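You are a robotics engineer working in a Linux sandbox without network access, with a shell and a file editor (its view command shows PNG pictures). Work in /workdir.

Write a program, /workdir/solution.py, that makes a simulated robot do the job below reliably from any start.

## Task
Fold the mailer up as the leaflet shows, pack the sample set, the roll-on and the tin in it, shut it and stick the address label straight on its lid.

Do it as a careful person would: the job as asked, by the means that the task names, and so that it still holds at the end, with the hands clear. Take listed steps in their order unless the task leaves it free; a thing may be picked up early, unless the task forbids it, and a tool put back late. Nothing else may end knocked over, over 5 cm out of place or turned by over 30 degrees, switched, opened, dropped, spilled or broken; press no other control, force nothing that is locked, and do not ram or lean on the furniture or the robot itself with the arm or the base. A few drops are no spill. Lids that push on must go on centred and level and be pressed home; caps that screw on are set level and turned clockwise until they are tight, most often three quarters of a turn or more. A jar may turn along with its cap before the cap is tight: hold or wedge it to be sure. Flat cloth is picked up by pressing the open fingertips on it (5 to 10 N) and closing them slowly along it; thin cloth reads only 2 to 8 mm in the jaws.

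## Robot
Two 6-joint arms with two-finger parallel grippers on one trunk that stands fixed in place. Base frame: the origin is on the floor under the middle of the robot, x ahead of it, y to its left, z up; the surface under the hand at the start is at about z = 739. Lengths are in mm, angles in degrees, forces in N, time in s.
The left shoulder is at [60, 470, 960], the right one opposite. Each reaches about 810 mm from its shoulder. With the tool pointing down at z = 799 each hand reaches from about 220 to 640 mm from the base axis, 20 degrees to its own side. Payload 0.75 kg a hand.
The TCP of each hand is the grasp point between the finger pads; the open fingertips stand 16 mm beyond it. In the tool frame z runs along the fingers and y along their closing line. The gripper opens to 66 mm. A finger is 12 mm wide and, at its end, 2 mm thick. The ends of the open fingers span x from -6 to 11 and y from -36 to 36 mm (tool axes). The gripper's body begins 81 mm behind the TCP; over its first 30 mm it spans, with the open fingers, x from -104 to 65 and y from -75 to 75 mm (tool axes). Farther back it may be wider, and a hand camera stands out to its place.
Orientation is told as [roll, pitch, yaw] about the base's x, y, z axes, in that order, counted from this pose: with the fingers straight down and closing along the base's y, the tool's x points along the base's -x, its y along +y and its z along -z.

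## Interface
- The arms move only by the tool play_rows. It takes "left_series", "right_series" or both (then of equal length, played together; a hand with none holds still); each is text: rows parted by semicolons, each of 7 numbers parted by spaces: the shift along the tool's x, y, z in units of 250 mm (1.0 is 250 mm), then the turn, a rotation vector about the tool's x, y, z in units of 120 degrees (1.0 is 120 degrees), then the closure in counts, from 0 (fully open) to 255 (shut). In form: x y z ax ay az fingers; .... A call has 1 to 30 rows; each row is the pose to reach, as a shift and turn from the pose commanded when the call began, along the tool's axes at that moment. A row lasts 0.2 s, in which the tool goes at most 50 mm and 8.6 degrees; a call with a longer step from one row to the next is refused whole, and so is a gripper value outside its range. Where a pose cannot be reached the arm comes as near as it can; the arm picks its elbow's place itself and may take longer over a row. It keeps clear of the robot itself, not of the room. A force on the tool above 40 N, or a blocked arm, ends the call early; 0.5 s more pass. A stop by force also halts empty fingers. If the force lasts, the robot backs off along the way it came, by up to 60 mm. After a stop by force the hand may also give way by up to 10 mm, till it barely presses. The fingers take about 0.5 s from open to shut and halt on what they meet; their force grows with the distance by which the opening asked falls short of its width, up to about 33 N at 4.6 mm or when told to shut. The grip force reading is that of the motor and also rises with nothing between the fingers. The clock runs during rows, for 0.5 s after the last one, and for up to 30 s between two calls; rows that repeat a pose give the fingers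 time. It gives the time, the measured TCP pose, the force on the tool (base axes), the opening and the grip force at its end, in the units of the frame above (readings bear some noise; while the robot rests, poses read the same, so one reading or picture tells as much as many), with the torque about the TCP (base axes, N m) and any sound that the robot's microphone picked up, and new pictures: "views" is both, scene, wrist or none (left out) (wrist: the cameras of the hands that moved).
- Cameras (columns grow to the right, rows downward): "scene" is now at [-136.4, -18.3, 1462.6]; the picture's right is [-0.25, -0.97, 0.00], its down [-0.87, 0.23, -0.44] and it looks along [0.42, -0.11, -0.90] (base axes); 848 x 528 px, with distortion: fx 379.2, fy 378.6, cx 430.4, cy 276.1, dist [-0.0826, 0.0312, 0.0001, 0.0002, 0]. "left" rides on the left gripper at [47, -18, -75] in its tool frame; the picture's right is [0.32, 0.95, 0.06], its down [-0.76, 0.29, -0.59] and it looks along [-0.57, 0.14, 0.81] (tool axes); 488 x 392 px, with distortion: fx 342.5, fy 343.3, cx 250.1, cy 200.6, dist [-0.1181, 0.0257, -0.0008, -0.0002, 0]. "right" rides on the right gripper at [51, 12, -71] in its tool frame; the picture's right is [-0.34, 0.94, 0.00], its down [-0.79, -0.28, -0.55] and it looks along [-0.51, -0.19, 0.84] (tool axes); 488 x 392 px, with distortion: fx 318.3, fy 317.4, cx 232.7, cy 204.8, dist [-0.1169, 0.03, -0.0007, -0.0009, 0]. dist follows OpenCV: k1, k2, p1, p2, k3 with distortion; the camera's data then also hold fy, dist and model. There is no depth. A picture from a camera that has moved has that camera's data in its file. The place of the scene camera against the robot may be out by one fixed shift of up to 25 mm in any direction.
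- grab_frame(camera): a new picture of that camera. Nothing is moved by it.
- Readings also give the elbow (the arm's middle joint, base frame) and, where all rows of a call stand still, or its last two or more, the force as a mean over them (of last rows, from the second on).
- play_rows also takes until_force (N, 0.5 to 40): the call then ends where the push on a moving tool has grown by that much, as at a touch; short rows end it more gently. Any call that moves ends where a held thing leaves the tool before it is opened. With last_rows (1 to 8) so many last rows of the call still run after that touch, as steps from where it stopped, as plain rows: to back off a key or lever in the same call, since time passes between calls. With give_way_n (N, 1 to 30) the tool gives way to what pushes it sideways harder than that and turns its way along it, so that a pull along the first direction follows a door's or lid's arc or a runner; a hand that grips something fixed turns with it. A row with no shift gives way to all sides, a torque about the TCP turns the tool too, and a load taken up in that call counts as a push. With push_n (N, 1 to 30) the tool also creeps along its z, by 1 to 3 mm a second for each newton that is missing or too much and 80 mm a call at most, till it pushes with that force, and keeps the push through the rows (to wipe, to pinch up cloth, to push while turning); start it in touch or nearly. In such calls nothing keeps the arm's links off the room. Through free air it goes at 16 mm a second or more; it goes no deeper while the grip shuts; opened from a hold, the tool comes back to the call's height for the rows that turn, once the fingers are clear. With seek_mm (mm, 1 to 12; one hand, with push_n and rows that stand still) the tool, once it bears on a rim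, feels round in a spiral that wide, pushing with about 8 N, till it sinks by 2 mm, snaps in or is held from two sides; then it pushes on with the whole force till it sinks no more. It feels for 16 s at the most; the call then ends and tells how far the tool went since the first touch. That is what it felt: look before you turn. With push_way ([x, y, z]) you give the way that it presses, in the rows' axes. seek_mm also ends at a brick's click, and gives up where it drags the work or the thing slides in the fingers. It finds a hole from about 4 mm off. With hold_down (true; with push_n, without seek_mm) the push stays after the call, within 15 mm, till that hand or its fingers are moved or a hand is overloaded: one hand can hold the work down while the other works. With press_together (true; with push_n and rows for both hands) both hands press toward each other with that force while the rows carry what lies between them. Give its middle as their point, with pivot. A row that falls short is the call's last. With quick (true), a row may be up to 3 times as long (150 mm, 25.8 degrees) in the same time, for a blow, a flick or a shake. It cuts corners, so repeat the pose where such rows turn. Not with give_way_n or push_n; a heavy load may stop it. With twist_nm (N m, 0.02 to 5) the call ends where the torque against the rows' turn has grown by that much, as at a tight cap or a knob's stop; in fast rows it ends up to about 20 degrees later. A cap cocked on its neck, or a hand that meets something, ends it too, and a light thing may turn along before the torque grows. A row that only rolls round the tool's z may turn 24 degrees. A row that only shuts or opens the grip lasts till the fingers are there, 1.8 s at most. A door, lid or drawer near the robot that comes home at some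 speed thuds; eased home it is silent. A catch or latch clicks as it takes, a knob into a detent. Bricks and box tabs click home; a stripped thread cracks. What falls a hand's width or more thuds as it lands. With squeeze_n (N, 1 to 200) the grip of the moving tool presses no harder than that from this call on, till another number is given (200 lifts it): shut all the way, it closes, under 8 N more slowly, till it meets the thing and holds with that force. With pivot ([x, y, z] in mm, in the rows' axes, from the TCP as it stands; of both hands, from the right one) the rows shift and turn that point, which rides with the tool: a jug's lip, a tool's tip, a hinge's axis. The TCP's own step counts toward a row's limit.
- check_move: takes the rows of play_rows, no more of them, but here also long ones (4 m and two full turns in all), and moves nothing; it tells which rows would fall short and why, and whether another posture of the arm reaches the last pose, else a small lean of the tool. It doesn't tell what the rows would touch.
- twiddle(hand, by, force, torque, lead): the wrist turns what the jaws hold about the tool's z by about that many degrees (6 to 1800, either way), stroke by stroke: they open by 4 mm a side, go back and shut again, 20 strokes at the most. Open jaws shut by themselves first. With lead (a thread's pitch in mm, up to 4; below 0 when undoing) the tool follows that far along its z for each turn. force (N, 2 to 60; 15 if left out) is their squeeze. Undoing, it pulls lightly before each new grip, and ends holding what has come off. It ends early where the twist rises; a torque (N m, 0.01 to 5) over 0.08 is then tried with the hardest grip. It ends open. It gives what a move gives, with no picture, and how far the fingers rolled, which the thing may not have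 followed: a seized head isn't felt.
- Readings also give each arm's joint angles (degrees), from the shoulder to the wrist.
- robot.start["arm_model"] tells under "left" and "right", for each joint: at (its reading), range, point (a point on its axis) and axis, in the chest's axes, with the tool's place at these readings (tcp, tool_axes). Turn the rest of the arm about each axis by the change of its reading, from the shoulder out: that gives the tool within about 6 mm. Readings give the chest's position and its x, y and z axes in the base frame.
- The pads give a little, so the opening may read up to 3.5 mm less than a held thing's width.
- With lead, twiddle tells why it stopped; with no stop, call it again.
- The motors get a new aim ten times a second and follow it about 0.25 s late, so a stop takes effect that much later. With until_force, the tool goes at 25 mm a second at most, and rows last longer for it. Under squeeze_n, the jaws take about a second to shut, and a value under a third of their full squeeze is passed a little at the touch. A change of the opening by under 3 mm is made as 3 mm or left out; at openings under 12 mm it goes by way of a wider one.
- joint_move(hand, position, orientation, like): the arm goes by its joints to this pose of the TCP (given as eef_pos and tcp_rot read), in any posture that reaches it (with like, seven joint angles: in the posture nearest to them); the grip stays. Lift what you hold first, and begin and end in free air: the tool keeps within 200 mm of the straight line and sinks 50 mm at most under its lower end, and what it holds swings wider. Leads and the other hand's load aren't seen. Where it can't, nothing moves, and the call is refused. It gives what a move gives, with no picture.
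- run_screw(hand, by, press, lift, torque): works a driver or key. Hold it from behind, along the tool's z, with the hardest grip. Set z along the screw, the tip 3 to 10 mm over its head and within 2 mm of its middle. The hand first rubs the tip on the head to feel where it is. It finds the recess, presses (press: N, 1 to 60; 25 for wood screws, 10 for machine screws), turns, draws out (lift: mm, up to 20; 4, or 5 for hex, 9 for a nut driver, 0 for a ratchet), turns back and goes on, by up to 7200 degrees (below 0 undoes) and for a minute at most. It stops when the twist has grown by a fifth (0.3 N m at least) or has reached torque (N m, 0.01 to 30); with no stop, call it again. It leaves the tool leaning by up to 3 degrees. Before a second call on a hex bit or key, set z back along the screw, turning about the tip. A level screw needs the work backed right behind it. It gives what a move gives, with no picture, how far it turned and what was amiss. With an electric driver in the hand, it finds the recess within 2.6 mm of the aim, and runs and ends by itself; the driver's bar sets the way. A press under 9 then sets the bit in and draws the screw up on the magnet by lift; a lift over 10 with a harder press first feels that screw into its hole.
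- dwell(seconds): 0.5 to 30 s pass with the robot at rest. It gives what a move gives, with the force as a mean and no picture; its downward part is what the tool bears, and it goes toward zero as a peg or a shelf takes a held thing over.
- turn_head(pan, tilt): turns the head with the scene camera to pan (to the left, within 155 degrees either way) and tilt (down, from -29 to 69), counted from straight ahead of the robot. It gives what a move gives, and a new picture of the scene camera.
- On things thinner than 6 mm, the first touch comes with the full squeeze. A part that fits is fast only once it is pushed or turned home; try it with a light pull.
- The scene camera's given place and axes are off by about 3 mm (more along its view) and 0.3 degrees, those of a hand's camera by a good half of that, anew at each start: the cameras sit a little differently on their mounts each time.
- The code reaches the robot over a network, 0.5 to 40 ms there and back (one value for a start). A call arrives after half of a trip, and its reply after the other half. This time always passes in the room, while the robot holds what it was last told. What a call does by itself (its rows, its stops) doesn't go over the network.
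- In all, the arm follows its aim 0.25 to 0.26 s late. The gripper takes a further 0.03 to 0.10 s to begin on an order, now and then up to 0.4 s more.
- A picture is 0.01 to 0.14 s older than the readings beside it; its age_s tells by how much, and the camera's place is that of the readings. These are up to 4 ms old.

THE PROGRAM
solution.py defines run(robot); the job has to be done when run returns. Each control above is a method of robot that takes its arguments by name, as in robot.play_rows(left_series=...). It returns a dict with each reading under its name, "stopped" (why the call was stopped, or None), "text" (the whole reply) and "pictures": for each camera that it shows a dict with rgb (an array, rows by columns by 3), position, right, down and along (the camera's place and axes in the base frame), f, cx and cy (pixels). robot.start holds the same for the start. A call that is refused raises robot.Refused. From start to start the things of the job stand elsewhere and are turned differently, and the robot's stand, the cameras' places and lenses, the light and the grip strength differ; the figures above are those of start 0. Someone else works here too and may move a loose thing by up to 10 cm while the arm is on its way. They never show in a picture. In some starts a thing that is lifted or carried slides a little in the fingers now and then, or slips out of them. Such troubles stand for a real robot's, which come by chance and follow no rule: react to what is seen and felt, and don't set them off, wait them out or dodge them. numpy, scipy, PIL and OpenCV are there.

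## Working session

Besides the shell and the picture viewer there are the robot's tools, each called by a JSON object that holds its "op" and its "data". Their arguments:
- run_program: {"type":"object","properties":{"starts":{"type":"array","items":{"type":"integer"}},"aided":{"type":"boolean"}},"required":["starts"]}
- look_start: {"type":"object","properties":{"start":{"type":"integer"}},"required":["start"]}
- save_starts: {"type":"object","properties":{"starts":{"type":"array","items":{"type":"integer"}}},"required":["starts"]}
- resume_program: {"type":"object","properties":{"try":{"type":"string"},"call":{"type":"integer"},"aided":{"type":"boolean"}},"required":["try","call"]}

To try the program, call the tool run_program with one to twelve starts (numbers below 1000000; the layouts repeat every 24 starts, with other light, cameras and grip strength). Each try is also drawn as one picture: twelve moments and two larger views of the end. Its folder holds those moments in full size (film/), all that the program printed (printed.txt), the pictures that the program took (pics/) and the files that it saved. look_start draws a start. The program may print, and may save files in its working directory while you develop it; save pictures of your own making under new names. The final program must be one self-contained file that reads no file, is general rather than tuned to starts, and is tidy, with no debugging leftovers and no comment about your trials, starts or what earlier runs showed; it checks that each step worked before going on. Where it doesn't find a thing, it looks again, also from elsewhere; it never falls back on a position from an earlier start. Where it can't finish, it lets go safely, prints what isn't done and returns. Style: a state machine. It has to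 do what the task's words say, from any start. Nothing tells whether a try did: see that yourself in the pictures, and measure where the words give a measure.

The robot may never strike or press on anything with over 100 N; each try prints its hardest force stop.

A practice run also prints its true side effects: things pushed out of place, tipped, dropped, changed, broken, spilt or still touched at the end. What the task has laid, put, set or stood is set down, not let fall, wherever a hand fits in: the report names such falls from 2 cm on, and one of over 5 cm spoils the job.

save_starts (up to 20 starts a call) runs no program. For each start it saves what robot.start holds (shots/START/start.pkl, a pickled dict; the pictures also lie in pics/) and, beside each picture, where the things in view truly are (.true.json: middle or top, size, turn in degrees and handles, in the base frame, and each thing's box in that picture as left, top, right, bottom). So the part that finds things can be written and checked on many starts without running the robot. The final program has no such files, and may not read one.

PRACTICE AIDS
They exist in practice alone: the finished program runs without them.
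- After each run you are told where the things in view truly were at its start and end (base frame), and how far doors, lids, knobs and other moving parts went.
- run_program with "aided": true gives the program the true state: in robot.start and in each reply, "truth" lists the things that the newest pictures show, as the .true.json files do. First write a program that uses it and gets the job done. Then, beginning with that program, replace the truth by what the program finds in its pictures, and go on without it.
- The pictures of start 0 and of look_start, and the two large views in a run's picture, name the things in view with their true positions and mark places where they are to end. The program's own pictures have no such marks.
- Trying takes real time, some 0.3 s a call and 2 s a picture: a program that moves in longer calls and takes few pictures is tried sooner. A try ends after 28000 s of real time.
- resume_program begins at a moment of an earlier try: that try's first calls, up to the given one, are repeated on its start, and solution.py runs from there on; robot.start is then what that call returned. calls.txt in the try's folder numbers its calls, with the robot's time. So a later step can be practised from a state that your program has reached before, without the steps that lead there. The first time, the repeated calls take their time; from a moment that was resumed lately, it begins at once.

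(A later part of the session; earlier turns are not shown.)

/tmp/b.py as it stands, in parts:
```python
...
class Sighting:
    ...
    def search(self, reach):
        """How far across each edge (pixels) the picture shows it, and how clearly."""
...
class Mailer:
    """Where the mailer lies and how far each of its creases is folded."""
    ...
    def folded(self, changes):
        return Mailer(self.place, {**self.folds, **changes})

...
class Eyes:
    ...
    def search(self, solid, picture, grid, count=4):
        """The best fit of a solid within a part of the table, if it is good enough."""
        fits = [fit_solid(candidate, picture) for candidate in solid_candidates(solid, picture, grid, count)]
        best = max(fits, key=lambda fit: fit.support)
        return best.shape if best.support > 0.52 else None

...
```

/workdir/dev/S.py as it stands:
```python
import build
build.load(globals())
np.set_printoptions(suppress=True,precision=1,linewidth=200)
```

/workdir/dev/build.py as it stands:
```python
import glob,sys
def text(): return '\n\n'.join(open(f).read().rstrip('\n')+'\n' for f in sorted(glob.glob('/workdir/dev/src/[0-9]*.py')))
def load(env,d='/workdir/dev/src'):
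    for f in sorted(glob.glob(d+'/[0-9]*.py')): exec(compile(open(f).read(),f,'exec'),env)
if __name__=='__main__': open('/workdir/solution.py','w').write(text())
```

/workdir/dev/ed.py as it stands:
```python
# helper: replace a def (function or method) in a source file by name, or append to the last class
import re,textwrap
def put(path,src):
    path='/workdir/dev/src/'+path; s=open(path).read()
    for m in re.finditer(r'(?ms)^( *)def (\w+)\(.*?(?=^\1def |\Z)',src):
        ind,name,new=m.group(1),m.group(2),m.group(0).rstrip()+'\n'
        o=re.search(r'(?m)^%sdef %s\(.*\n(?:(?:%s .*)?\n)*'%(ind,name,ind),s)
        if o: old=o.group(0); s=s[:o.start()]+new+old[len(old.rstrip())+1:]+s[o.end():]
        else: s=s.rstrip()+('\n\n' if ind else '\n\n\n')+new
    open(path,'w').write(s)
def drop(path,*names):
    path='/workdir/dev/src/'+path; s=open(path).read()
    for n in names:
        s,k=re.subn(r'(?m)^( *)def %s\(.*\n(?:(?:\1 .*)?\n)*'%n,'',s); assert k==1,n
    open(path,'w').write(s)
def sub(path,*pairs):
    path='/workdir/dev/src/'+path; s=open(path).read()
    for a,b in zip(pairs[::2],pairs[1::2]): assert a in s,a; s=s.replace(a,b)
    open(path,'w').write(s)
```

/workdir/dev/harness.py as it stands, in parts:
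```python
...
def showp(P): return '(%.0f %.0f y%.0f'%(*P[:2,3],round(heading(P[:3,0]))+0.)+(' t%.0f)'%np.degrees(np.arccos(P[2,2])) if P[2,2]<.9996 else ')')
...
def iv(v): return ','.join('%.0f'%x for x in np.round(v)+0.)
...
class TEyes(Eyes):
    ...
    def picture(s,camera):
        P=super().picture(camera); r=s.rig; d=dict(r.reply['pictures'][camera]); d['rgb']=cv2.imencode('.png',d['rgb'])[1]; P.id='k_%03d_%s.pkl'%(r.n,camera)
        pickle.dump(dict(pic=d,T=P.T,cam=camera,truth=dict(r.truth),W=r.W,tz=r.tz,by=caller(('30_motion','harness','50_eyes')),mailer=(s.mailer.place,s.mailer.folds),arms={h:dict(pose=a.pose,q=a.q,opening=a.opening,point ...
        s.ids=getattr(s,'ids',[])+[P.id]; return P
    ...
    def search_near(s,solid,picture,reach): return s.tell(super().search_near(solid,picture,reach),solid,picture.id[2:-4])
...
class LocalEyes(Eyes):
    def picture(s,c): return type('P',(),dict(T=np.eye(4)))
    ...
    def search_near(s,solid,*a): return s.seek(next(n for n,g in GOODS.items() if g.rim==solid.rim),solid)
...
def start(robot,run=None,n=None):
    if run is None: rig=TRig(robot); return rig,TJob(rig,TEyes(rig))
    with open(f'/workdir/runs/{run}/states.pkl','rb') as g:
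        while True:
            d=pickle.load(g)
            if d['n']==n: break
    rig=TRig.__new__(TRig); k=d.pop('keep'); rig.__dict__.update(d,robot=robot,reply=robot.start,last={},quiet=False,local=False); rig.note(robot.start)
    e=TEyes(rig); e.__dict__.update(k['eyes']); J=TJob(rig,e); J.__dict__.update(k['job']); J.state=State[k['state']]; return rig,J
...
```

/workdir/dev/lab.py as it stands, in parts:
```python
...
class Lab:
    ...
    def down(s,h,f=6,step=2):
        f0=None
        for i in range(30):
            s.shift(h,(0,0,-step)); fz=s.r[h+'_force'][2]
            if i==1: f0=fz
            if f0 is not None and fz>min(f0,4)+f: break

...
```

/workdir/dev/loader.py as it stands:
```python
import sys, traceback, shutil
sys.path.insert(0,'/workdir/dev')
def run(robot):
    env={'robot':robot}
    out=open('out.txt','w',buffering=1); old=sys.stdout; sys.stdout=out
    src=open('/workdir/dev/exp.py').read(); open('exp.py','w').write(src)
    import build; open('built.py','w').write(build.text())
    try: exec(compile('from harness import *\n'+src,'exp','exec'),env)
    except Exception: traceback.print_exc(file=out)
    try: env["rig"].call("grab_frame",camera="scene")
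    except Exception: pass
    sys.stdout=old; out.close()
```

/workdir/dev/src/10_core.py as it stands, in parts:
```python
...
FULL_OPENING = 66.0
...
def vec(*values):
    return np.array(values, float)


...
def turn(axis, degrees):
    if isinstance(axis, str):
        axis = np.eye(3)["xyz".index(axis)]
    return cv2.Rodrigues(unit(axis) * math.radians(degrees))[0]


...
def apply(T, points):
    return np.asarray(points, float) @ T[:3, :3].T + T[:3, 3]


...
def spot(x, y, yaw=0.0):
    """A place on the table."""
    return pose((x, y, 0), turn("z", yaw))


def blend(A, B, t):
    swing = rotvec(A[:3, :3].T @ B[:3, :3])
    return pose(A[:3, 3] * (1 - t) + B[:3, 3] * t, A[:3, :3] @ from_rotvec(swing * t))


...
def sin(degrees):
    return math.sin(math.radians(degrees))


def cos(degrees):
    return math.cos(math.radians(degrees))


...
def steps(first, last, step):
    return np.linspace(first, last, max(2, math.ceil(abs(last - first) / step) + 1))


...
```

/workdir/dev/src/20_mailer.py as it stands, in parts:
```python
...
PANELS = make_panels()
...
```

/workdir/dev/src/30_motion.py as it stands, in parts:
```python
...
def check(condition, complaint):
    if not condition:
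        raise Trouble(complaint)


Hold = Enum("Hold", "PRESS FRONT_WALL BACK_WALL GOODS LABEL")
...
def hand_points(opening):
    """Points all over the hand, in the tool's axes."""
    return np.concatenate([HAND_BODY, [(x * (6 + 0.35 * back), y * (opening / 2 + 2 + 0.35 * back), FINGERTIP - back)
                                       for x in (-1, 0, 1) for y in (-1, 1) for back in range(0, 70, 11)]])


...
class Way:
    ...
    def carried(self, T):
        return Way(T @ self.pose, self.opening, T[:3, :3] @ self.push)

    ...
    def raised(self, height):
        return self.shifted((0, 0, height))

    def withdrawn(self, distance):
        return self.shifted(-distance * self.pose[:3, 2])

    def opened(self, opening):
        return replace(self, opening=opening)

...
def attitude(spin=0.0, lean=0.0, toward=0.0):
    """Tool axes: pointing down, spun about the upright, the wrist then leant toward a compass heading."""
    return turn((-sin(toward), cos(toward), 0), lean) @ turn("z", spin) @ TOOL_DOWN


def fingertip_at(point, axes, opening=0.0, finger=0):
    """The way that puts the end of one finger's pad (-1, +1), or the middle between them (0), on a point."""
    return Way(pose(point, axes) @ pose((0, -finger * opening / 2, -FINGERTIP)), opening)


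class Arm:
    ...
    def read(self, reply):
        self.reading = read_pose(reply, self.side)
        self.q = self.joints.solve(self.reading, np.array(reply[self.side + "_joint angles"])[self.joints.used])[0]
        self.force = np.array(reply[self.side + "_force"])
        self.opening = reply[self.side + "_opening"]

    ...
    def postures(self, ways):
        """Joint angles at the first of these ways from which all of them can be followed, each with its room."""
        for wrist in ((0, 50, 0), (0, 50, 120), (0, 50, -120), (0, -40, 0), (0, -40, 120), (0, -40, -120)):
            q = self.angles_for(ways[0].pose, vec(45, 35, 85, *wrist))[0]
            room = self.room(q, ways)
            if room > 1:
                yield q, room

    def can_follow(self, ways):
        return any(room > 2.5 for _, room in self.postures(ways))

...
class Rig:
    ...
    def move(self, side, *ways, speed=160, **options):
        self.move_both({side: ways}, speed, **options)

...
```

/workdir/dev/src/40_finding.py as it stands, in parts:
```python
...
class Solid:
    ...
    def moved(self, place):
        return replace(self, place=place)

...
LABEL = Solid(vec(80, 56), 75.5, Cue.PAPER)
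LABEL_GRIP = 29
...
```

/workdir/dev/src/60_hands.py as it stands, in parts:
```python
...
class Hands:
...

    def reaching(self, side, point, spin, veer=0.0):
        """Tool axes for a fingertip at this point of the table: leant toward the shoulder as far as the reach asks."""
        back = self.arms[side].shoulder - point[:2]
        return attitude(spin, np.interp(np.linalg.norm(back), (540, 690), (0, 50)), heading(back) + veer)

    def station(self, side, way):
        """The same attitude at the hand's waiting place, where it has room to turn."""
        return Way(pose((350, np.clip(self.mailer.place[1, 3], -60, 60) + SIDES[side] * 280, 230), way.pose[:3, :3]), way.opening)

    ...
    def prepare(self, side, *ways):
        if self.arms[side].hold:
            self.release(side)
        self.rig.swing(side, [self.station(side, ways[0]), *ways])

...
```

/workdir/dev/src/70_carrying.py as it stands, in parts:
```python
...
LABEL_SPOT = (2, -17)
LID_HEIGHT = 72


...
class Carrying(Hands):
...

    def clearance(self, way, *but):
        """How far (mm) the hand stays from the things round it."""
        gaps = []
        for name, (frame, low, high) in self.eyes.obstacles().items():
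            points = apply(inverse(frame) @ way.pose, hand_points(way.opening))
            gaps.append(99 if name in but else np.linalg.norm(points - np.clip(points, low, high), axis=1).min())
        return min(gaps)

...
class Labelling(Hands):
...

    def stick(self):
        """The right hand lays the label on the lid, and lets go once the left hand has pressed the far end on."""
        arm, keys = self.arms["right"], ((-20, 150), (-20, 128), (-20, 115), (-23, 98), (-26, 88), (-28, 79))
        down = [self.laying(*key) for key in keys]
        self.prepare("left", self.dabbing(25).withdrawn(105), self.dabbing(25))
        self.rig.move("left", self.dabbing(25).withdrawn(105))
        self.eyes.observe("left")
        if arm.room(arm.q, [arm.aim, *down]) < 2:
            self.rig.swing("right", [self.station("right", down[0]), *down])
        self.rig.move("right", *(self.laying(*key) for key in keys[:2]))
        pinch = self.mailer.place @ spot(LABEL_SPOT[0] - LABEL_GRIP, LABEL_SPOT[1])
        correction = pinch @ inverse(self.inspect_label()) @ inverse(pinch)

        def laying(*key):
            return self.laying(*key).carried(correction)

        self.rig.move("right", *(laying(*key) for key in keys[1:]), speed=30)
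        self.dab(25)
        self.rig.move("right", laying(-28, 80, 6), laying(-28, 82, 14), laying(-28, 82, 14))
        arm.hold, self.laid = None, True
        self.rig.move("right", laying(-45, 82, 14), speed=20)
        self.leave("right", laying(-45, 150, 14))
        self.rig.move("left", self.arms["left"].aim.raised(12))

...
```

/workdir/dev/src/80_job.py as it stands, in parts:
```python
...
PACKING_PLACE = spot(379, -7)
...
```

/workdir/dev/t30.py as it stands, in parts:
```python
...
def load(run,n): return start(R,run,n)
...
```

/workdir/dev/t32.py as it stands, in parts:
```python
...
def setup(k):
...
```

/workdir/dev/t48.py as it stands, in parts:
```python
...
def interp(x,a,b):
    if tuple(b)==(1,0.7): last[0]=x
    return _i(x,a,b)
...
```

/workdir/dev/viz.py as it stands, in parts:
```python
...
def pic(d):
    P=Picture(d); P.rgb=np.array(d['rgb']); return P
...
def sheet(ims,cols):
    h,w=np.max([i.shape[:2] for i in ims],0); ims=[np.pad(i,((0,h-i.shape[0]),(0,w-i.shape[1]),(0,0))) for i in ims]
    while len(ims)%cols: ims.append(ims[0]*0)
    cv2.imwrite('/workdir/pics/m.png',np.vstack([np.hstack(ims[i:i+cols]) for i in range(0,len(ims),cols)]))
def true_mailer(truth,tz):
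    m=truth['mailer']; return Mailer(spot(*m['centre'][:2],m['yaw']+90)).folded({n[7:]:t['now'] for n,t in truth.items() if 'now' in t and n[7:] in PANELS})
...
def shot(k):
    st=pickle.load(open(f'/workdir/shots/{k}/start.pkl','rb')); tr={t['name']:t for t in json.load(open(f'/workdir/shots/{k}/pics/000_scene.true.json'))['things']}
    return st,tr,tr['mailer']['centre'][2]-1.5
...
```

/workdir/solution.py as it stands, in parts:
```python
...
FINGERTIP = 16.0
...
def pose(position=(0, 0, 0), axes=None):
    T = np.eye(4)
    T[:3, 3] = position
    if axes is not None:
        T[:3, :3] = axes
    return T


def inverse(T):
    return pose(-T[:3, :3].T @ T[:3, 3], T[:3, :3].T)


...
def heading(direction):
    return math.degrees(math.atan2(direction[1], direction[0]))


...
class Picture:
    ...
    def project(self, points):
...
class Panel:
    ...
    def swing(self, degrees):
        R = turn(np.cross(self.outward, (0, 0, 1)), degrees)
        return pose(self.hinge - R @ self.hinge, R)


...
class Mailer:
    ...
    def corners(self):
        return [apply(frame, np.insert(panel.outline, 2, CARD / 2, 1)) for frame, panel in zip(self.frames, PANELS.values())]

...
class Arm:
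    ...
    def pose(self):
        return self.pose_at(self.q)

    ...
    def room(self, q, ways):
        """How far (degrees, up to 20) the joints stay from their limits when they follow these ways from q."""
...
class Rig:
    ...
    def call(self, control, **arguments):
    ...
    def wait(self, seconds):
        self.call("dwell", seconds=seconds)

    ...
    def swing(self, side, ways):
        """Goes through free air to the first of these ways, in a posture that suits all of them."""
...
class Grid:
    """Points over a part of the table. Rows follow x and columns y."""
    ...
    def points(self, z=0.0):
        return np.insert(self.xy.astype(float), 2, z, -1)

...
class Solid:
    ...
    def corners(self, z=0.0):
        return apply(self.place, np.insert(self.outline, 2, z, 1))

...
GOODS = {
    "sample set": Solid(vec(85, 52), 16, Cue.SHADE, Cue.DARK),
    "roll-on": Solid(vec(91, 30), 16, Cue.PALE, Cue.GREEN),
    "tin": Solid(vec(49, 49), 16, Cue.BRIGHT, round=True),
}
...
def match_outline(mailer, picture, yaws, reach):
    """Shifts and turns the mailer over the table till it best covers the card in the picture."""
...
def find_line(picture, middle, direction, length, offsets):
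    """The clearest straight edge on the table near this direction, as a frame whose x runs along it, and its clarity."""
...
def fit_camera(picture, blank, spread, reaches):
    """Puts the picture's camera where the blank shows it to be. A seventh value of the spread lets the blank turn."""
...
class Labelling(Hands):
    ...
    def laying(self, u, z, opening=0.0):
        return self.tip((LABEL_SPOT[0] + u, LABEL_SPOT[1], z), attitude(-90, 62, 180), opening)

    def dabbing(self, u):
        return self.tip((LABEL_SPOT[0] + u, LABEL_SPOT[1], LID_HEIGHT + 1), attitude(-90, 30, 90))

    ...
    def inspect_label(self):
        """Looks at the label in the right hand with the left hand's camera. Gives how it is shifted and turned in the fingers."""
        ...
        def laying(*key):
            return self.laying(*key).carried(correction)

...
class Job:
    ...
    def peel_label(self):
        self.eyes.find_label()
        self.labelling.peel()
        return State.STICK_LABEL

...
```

View /workdir/pics/m.png

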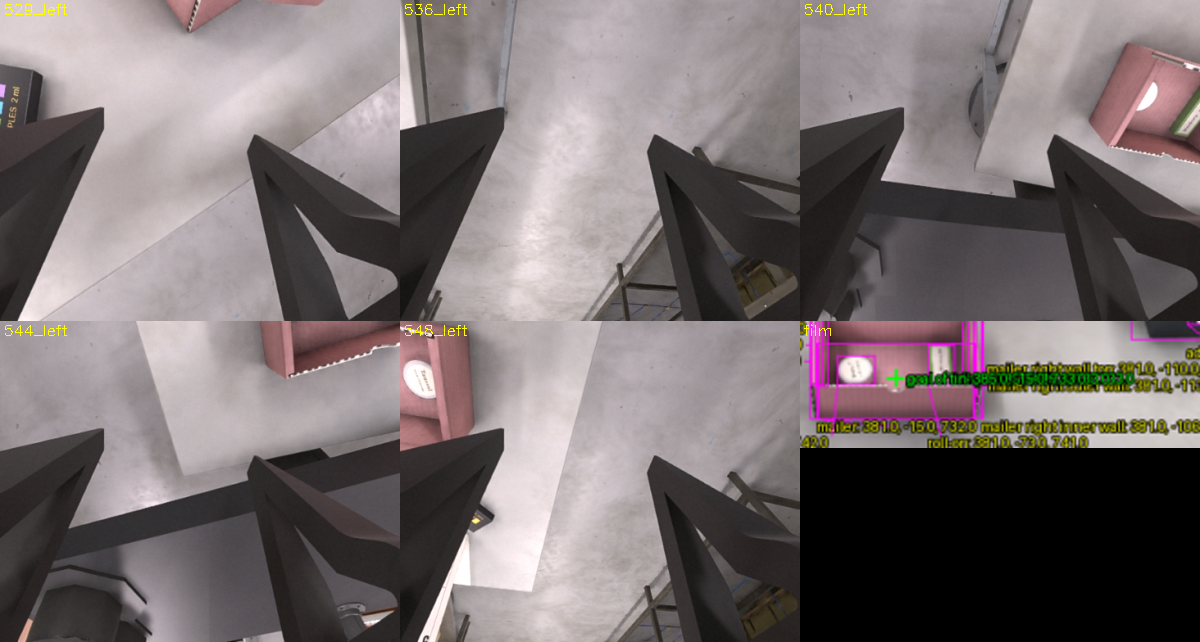

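{"op": "save_starts", "data": {"starts": [12,13,14,15,16,17,18,19,20,21,22,23]}}

```text
shots/12: start.pkl, pics/000_scene.true.json, pics/000_right.true.json, pics/000_left.true.json
shots/13: start.pkl, pics/000_scene.true.json, pics/000_right.true.json, pics/000_left.true.json
shots/14: start.pkl, pics/000_scene.true.json, pics/000_right.true.json, pics/000_left.true.json
shots/15: start.pkl, pics/000_scene.true.json, pics/000_right.true.json, pics/000_left.true.json
shots/16: start.pkl, pics/000_scene.true.json, pics/000_right.true.json, pics/000_left.true.json
shots/17: start.pkl, pics/000_scene.true.json, pics/000_right.true.json, pics/000_left.true.json
shots/18: start.pkl, pics/000_scene.true.json, pics/000_right.true.json, pics/000_left.true.json
shots/19: start.pkl, pics/000_scene.true.json, pics/000_right.true.json, pics/000_left.true.json
shots/20: start.pkl, pics/000_scene.true.json, pics/000_right.true.json, pics/000_left.true.json
shots/21: start.pkl, pics/000_scene.true.json, pics/000_right.true.json, pics/000_left.true.json
shots/22: start.pkl, pics/000_scene.true.json, pics/000_right.true.json, pics/000_left.true.json
shots/23: start.pkl, pics/000_scene.true.json, pics/000_right.true.json, pics/000_left.true.json
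```

```bash
cd /workdir/dev; cat > t51.py <<'EOF'
# feasibility of peeling by lean and skew
from t32 import *
J=setup(0); a=J.rig.arms['right']; print(a.joints.range)
def clear(w):
    p=apply(w.pose,hand_points(w.opening)); return np.linalg.norm(p-np.clip(p,(0,-600,-700),(190,600,101)),axis=1).min()
def test(x,y,yaw,lean,skew,spin=-90):
    f=lambda u,z,o=0:fingertip_at((u,0,75.5+z),attitude(spin,lean,180)@turn('y',skew),o).carried(spot(x,y,yaw))
    W=[f(-50,70,24),f(-50,30,24),f(-50,4,24),f(-29,3,24)]
    r=max([r for _,r in a.postures(W)],default=-1); return r,min(map(clear,W))
for x,y,yaw in ((358,-451,3),(377,-394,16),(394,-421,-23),(330,-451,0),(300,-451,0),(270,-451,0),(300,-350,20),(300,-400,-30)):
    print(x,y,yaw)
    for skew in (0,-20,20):
        print('   skew',skew,*('%d:%.0f/%.0f'%(lean,*test(x,y,yaw,lean,skew)) for lean in (65,58,50,42,35,28,20)))
EOF
python3 t51.py; grep -l . /dev/null; grep -n "lines.pkl" *.py | head -3
```

```text
[[-175.  175.]
 [-104.   70.]
 [   2.  178.]
 [-175.  175.]
 [-105.  126.]
 [-175.  175.]]
358 -451 3
   skew 0 65:-1/0 58:-1/0 50:3/0 42:7/2 35:11/10 28:16/24 20:20/40
   skew -20 65:6/0 58:7/0 50:10/0 42:13/0 35:16/8 28:20/18 20:20/32
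   skew 20 65:5/0 58:7/0 50:9/0 42:12/0 35:16/11 28:20/22 20:20/34
377 -394 16
   skew 0 65:2/5 58:5/4 50:8/5 42:-1/15 35:-1/27 28:19/37 20:19/52
   skew -20 65:8/4 58:10/3 50:12/4 42:16/6 35:20/19 28:20/30 20:20/42
   skew 20 65:11/12 58:13/16 50:15/16 42:19/23 35:20/35 28:20/45 20:19/59
394 -421 -23
   skew 0 65:19/10 58:19/23 50:20/25 42:19/31 35:20/43 28:20/55 20:17/67
   skew -20 65:20/19 58:20/36 50:20/40 42:20/45 35:20/56 28:20/66 20:20/78
   skew 20 65:9/1 58:10/14 50:12/21 42:14/23 35:-1/31 28:19/43 20:19/55
330 -451 0
   skew 0 65:-1/0 58:-1/0 50:-1/0 42:-1/0 35:-1/7 28:11/21 20:17/36
   skew -20 65:6/0 58:7/0 50:8/0 42:11/0 35:14/0 28:17/12 20:20/26
   skew 20 65:-1/0 58:-1/0 50:3/0 42:6/0 35:10/0 28:14/10 20:19/24
300 -451 0
   skew 0 65:-1/0 58:-1/0 50:-1/0 42:-1/0 35:-1/5 28:6/12 20:12/20
   skew -20 65:4/0 58:5/0 50:6/0 42:7/0 35:10/0 28:13/8 20:17/16
   skew 20 65:-1/0 58:-1/0 50:-1/0 42:1/0 35:5/0 28:9/8 20:14/16
270 -451 0
   skew 0 65:-1/0 58:-1/0 50:-1/0 42:-1/0 35:-1/0 28:2/0 20:7/1
   skew -20 65:5/0 58:5/0 50:5/0 42:5/0 35:7/0 28:9/0 20:13/0
   skew 20 65:-1/0 58:-1/0 50:-1/0 42:-1/0 35:-1/0 28:4/0 20:9/0
300 -350 20
   skew 0 65:-1/0 58:-1/0 50:-1/0 42:2/0 35:6/4 28:11/12 20:17/18
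   skew -20 65:8/0 58:8/0 50:10/0 42:12/0 35:15/0 28:18/2 20:19/9
   skew 20 65:-1/0 58:-1/0 50:1/0 42:4/0 35:8/0 28:12/10 20:18/24
300 -400 -30
   skew 0 65:20/0 58:19/0 50:20/0 42:20/0 35:19/5 28:19/13 20:19/21
   skew -20 65:20/0 58:20/0 50:20/0 42:20/0 35:20/0 28:20/12 20:19/27
   skew 20 65:10/0 58:9/0 50:7/0 42:7/0 35:8/0 28:9/3 20:10/9
harness.py:119:    e=LocalEyes(rig); e.observe(); e.label=replace(LABEL,place=L); e.table_edge,e.leaflet=pickle.load(open('lines.pkl','rb'))[k]
t17.py:14:pickle.dump(out,open('lines.pkl','wb')); sheet(ims,3)
t32.py:4:LINES=pickle.load(open('lines.pkl','rb'))
```

```bash
cd /workdir/dev; cat t17.py; cat > e_.py <<'EOF'
from ed import *
import re
s=open('src/70_carrying.py').read()
m=re.search(r'(?m)^    def clearance\(.*\n(?:(?:     .*)?\n)*',s); src=m.group(0)
drop('70_carrying.py','clearance','peel')
sub('60_hands.py','    def reaching(self',src+'    def reaching(self')
sub('70_carrying.py','''    def stick(self):''','''    def peeling(self, lean):
        """The ways that come under the label's free end, bend it up till it is pinched, and draw it off."""
        axes, label = attitude(-90, lean, 180), self.eyes.label

        def lifting(bend, gap=0.0):
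            edge = vec(LABEL_FREE_END * (1 - cos(bend)) - LABEL.size[0] / 2, 0, label.height + LABEL_FREE_END * sin(bend))
            opening = np.interp(90 - lean - bend, (7, 25, 65), (0, 24, 50))
            return fingertip_at(edge + axes @ (0, -gap, LABEL.size[0] / 2 - LABEL_GRIP), axes, opening, -1).carried(label.place)

        under, shut = lifting(0, 8), lifting(83 - lean)
        return ([shut.withdrawn(40).raised(30).opened(FULL_OPENING), under.withdrawn(25), under],
                [*map(lifting, steps(0, 83 - lean, 6)), shut], [*map(shut.shifted, ((-10, 0, 2), (-20, 0, 16), (-26, 0, 66)) @ label.place[:3, :3].T)])

    def peel(self):
        """The hand lies as flat as the robot's deck and the arm's reach allow."""
        def suits(lean):
            ways = sum(self.peeling(lean), [])
            return min(map(self.clearance, ways)) > 0 and self.arms["right"].can_follow([self.station("right", ways[0]), *ways])

        lean = next(filter(suits, PEELING_LEANS), None)
        check(lean, "the label is out of reach")
        near, pinch, away = self.peeling(lean)
        self.prepare("right", *near, *pinch, *away)
        self.rig.move("right", near[0])
        seen = self.eyes.search_near(self.eyes.label, self.eyes.picture("right"), 30)
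        check(seen, "the label is no longer where it was")
        self.eyes.label = self.eyes.label.moved(blend(self.eyes.label.place, seen.place, 0.5))
        near, pinch, away = self.peeling(lean)
        self.rig.move("right", *near[1:], speed=80)
        self.rig.move("right", *pinch, speed=30)
        self.arms["right"].hold = Hold.LABEL
        self.rig.move("right", *away, speed=30)

    def stick(self):''','LID_HEIGHT = 72\n','LABEL_FREE_END = 26.7\nPEELING_LEANS = range(65, 15, -5)\nLID_HEIGHT = 72\n')
EOF
python3 e_.py; sed -i 's/^SHOTS=.*/SHOTS=list(range(36))/' viz.py; python3 t17.py | tail -30
cat > t51.py <<'EOF'
# feasibility of peeling by lean
from t32 import *
J=setup(0); a=J.rig.arms['right']; L=J.labelling; e=J.eyes; e.goods={}; e.mailer=Mailer(PACKING_PLACE).folded({n:90 for n in PANELS if n!='floor'})
def best(x,y,yaw):
    e.label=LABEL.moved(spot(x,y,yaw))
    for lean in PEELING_LEANS:
        W=sum(L.peeling(lean),[])
        if min(map(L.clearance,W))>0 and a.can_follow([L.station('right',W[0]),*W]): return lean
    return 0
for k in range(24):
    t=viz.shot(k)[1]['address label']; print(k,iv([*t['centre'][:2],t['yaw']+90]),best(*t['centre'][:2],t['yaw']+90),end=' | ')
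print()
for x in (270,300,330,360,390,600,660): print(x,*('/'.join('%2d'%best(x,y,yaw) for yaw in (-35,0,25)) for y in (-540,-450,-350,-250)),sep='   ')
EOF
python3 t51.py
```

```text
from viz import *
ims=[]; out={}
for k in range(12):
    st,tr,tz=shot(k); P=pic(st['pictures']['scene']); P.T=pose((0,0,-739))@P.T; TM=true_mailer(tr,tz)
    M=match_outline(Mailer(spot(320,0)),P,range(-60,61,4),320); f=fit_camera(P,M,[20,20,20,.25,.25,.25,4],(8,6,4,3,2,2)); P.T=pose(TM.place[:3,3]-M.place[:3,3])@P.T
    g=Grid((170,-600),(760,420),2.2); px=np.float32(P.project(g.points())); im=cv2.remap(P.rgb[...,::-1].copy(),px[...,0],px[...,1],1)
    E,c=find_line(P,(450,0),0,400,(150,500)); L,c2=find_line(P,(0,-40),-90,300,(560,720)); out[k]=(E,L)
    cell=lambda p:((np.array(p)[:,:2]-g.low)/g.step)[:,::-1].astype(np.int32)
    for T in (E,L): cv2.polylines(im,[cell(apply(T,[(-250,0,0),(250,0,0)]))],0,(255,0,0))
    for c_ in Mailer(spot(305,-65)).corners(): cv2.polylines(im,[cell(c_)],1,(0,160,0))
    cv2.polylines(im,[cell([(60+600*cos(a),470+600*sin(a)) for a in range(-90,0,3)])],0,(0,0,255))
    im=im[::-1,::-1].copy(); cv2.putText(im,str(k),(3,14),0,.5,(0,255,255)); ims.append(im)
    print(k,E[:2,3],round(heading(E[:3,0]),1),'%.2f'%c,L[:2,3],round(heading(L[:3,0])+90,1),'%.2f'%c2,'label',np.round(tr['address label']['centre'][:2]),round(tr['address label']['yaw']+90))
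pickle.dump(out,open('lines.pkl','wb')); sheet(ims,3)
0 [454.8 364. ] -0.8 0.29 [632.  -37.2] 0.2 0.27 label [ 395. -345.] -19
1 [454.7 362. ] -0.8 0.27 [644. -40.] 0.0 0.14 label [ 429. -353.] 26
2 [478.9 244.3] -6.7 0.19 [ 682.5 -126.8] -7.2 0.30 label [ 487. -443.] -37
3 [454.2 238. ] -1.0 0.29 [643.  -76.5] -3.2 0.30 label [ 394. -421.] -23
4 [466.5 315.6] -3.0 0.23 [668.8   0.9] 3.5 0.27 label [ 467. -390.] 27
5 [434.7 349.7] 2.5 0.30 [623.1  -7.3] 3.0 0.23 label [ 414. -347.] -5
6 [471.1 321.3] -3.7 0.27 [669.7 -95.6] -4.8 0.30 label [ 470. -358.] -38
7 [466.  215.4] -4.2 0.24 [ 654.4 -126.1] -7.5 0.29 label [ 470. -496.] 25
8 [493.2 339.3] -7.3 0.24 [633.8 -56.6] -1.5 0.26 label [ 416. -389.] 9
9 [464.4 299.7] -2.8 0.30 [644.4 -85.1] -4.0 0.23 label [ 542. -378.] 11
10 [447.1 328. ] 0.5 0.24 [646. -40.] 0.0 0.30 label [ 574. -323.] -3
11 [460.  207.8] -2.8 0.22 [ 657.9 -156. ] -10.0 0.25 label [ 570. -426.] -4
0 395,-345,-19 65 | 1 429,-353,26 65 | 2 487,-443,-37 65 | 3 394,-421,-23 65 | 4 467,-390,27 65 | 5 414,-347,-5 65 | 6 470,-358,-38 65 | 7 470,-496,25 65 | 8 416,-389,9 65 | 9 542,-378,11 65 | 10 574,-323,-3 65 | 11 570,-426,-4 65 | 12 358,-451,3 40 | 13 491,-382,-45 65 | 14 523,-302,4 65 | 15 426,-448,24 65 | 16 409,-429,-22 65 | 17 459,-435,19 65 | 18 441,-405,-9 65 | 19 455,-422,2 65 | 20 514,-347,25 65 | 21 422,-415,-6 65 | 22 377,-394,16 55 | 23 404,-322,-15 65 | 
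270   25/25/25   25/25/25   25/25/25   25/25/25
300   35/35/35   35/25/35   35/35/35   35/35/35
330   45/40/40   45/25/40   45/40/40   45/40/40
360   60/40/65   60/35/45   60/45/25   60/45/50
390   65/60/65   65/60/65   65/65/65   65/65/65
600   65/65/65   65/65/65   65/65/65   65/65/65
660   65/65/65   65/65/65   65/65/65   65/65/65
```

```bash
cd /workdir/dev; cat > exp.py <<'EOF'
import S,os; S.TRIES=4; TEyes.cheat=False
rig,J=start(robot)
x=rig.truth['address label']['centre'][0]
force={491:45,426:35,409:25,459:65}
for k,l in force.items():
    if abs(x-k)<3: S.PEELING_LEANS=[l]; print('LEAN',l)
J.until='SURVEY'; J.run()
L=J.labelling; rig.split=2; rig.after=lambda h:rig.call('grab_frame',camera=h) and None
p=L.peeling
L.peeling=lambda l:(print('\nlean',l,end=''),p(l))[1]
J.peel_label(); rig.split=0
def rel(tag):
    rig.wait(.5); rig.call('grab_frame',camera='right'); rig.call('grab_frame',camera='scene'); t=rig.truth['address label']
    pinch=rig.arms['right'].pose@pose((0,0,FINGERTIP),attitude(-90,90,180).T)
    print('\nREL',tag,rig.n,apply(inverse(pinch),apply(rig.W,t['centre'])-(0,0,rig.tz)),t['yaw'],t['tilt'],rig.truth['label feeder']['centre'])
rel('peeled')
arm=rig.arms['right']; down=[L.laying(-20,150),L.laying(-20,128)]
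if arm.room(arm.q,[arm.aim,*down])<2: rig.swing('right',[L.station('right',down[0]),*down])
rig.move('right',*down); rel('laying')
L.prepare('left',L.dabbing(25).withdrawn(105)); rig.move('left',L.dabbing(25).withdrawn(105)); print('\nINSPECT',showp(L.inspect_label()))
EOF
cp loader.py ../solution.py
cat > t17b.py <<'EOF'
from viz import *
ims=[]; out=pickle.load(open('lines.pkl','rb'))
for k in range(12,24):
    st,tr,tz=shot(k); P=pic(st['pictures']['scene']); P.T=pose((0,0,-739))@P.T; TM=true_mailer(tr,tz)
    M=match_outline(Mailer(spot(320,0)),P,range(-60,61,4),320); f=fit_camera(P,M,[20,20,20,.25,.25,.25,4],(8,6,4,3,2,2)); P.T=pose(TM.place[:3,3]-M.place[:3,3])@P.T
    g=Grid((170,-600),(760,420),2.4); px=np.float32(P.project(g.points())); im=cv2.remap(P.rgb[...,::-1].copy(),px[...,0],px[...,1],1)
    G=[replace(g_,place=spot(*tr[n]['centre'][:2],tr[n]['yaw'])) for n,g_ in GOODS.items()]
    x,y,_=np.concatenate([*TM.corners(),*(s.corners() for s in G)]).max(0)
    E,c=find_line(P,(450,0),0,400,(y-20,500)); L,c2=find_line(P,(0,-40),-90,300,(x-20,740)); out[k]=(E,L)
    cell=lambda p:((np.array(p)[:,:2]-g.low)/g.step)[:,::-1].astype(np.int32)
    for T in (E,L): cv2.polylines(im,[cell(apply(T,[(-250,0,0),(250,0,0)]))],0,(255,0,0))
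    im=im[::-1,::-1].copy(); cv2.putText(im,str(k),(3,14),0,.5,(0,255,255)); ims.append(im)
    print(k,E[:2,3],round(heading(E[:3,0]),1),'%.2f'%c,L[:2,3],round(heading(L[:3,0])+90,1),'%.2f'%c2,'max %.0f %.0f'%(x,y))
pickle.dump(out,open('lines.pkl','wb')); sheet(ims,3)
EOF
python3 t17b.py
```

```text
12 [437.2 292.2] 2.5 0.29 [621.7 -31.9] 0.8 0.26 max 596 232
13 [478.  291.1] -5.5 0.28 [ 617.8 -107.7] -6.2 0.29 max 620 258
14 [430.1 413.9] 2.8 0.30 [671.3  75.3] 9.8 0.20 max 647 342
15 [431.9 296.6] 3.5 0.28 [646.8  -8.9] 2.8 0.30 max 626 269
16 [442.7 276.9] 1.5 0.25 [654.1 -42.9] -0.2 0.30 max 630 259
17 [467.6 268.6] -3.7 0.26 [658.  -97.6] -5.0 0.23 max 675 247
18 [474.8 283.4] -5.0 0.26 [ 628.9 -111.6] -6.5 0.30 max 617 236
19 [461.5 220.1] -3.0 0.25 [ 667.4 -104.3] -5.5 0.29 max 652 192
20 [441.7 380.4] 1.2 0.22 [665.8  -8. ] 2.8 0.24 max 639 350
21 [458.9 226.3] -2.3 0.29 [651.  -85.5] -4.0 0.25 max 637 166
22 [478.  319.6] -5.0 0.25 [ 638.6 -101.5] -5.5 0.30 max 604 273
23 [457.1 407.1] -1.0 0.24 [669.7  69.1] 9.2 0.22 max 602 387
```

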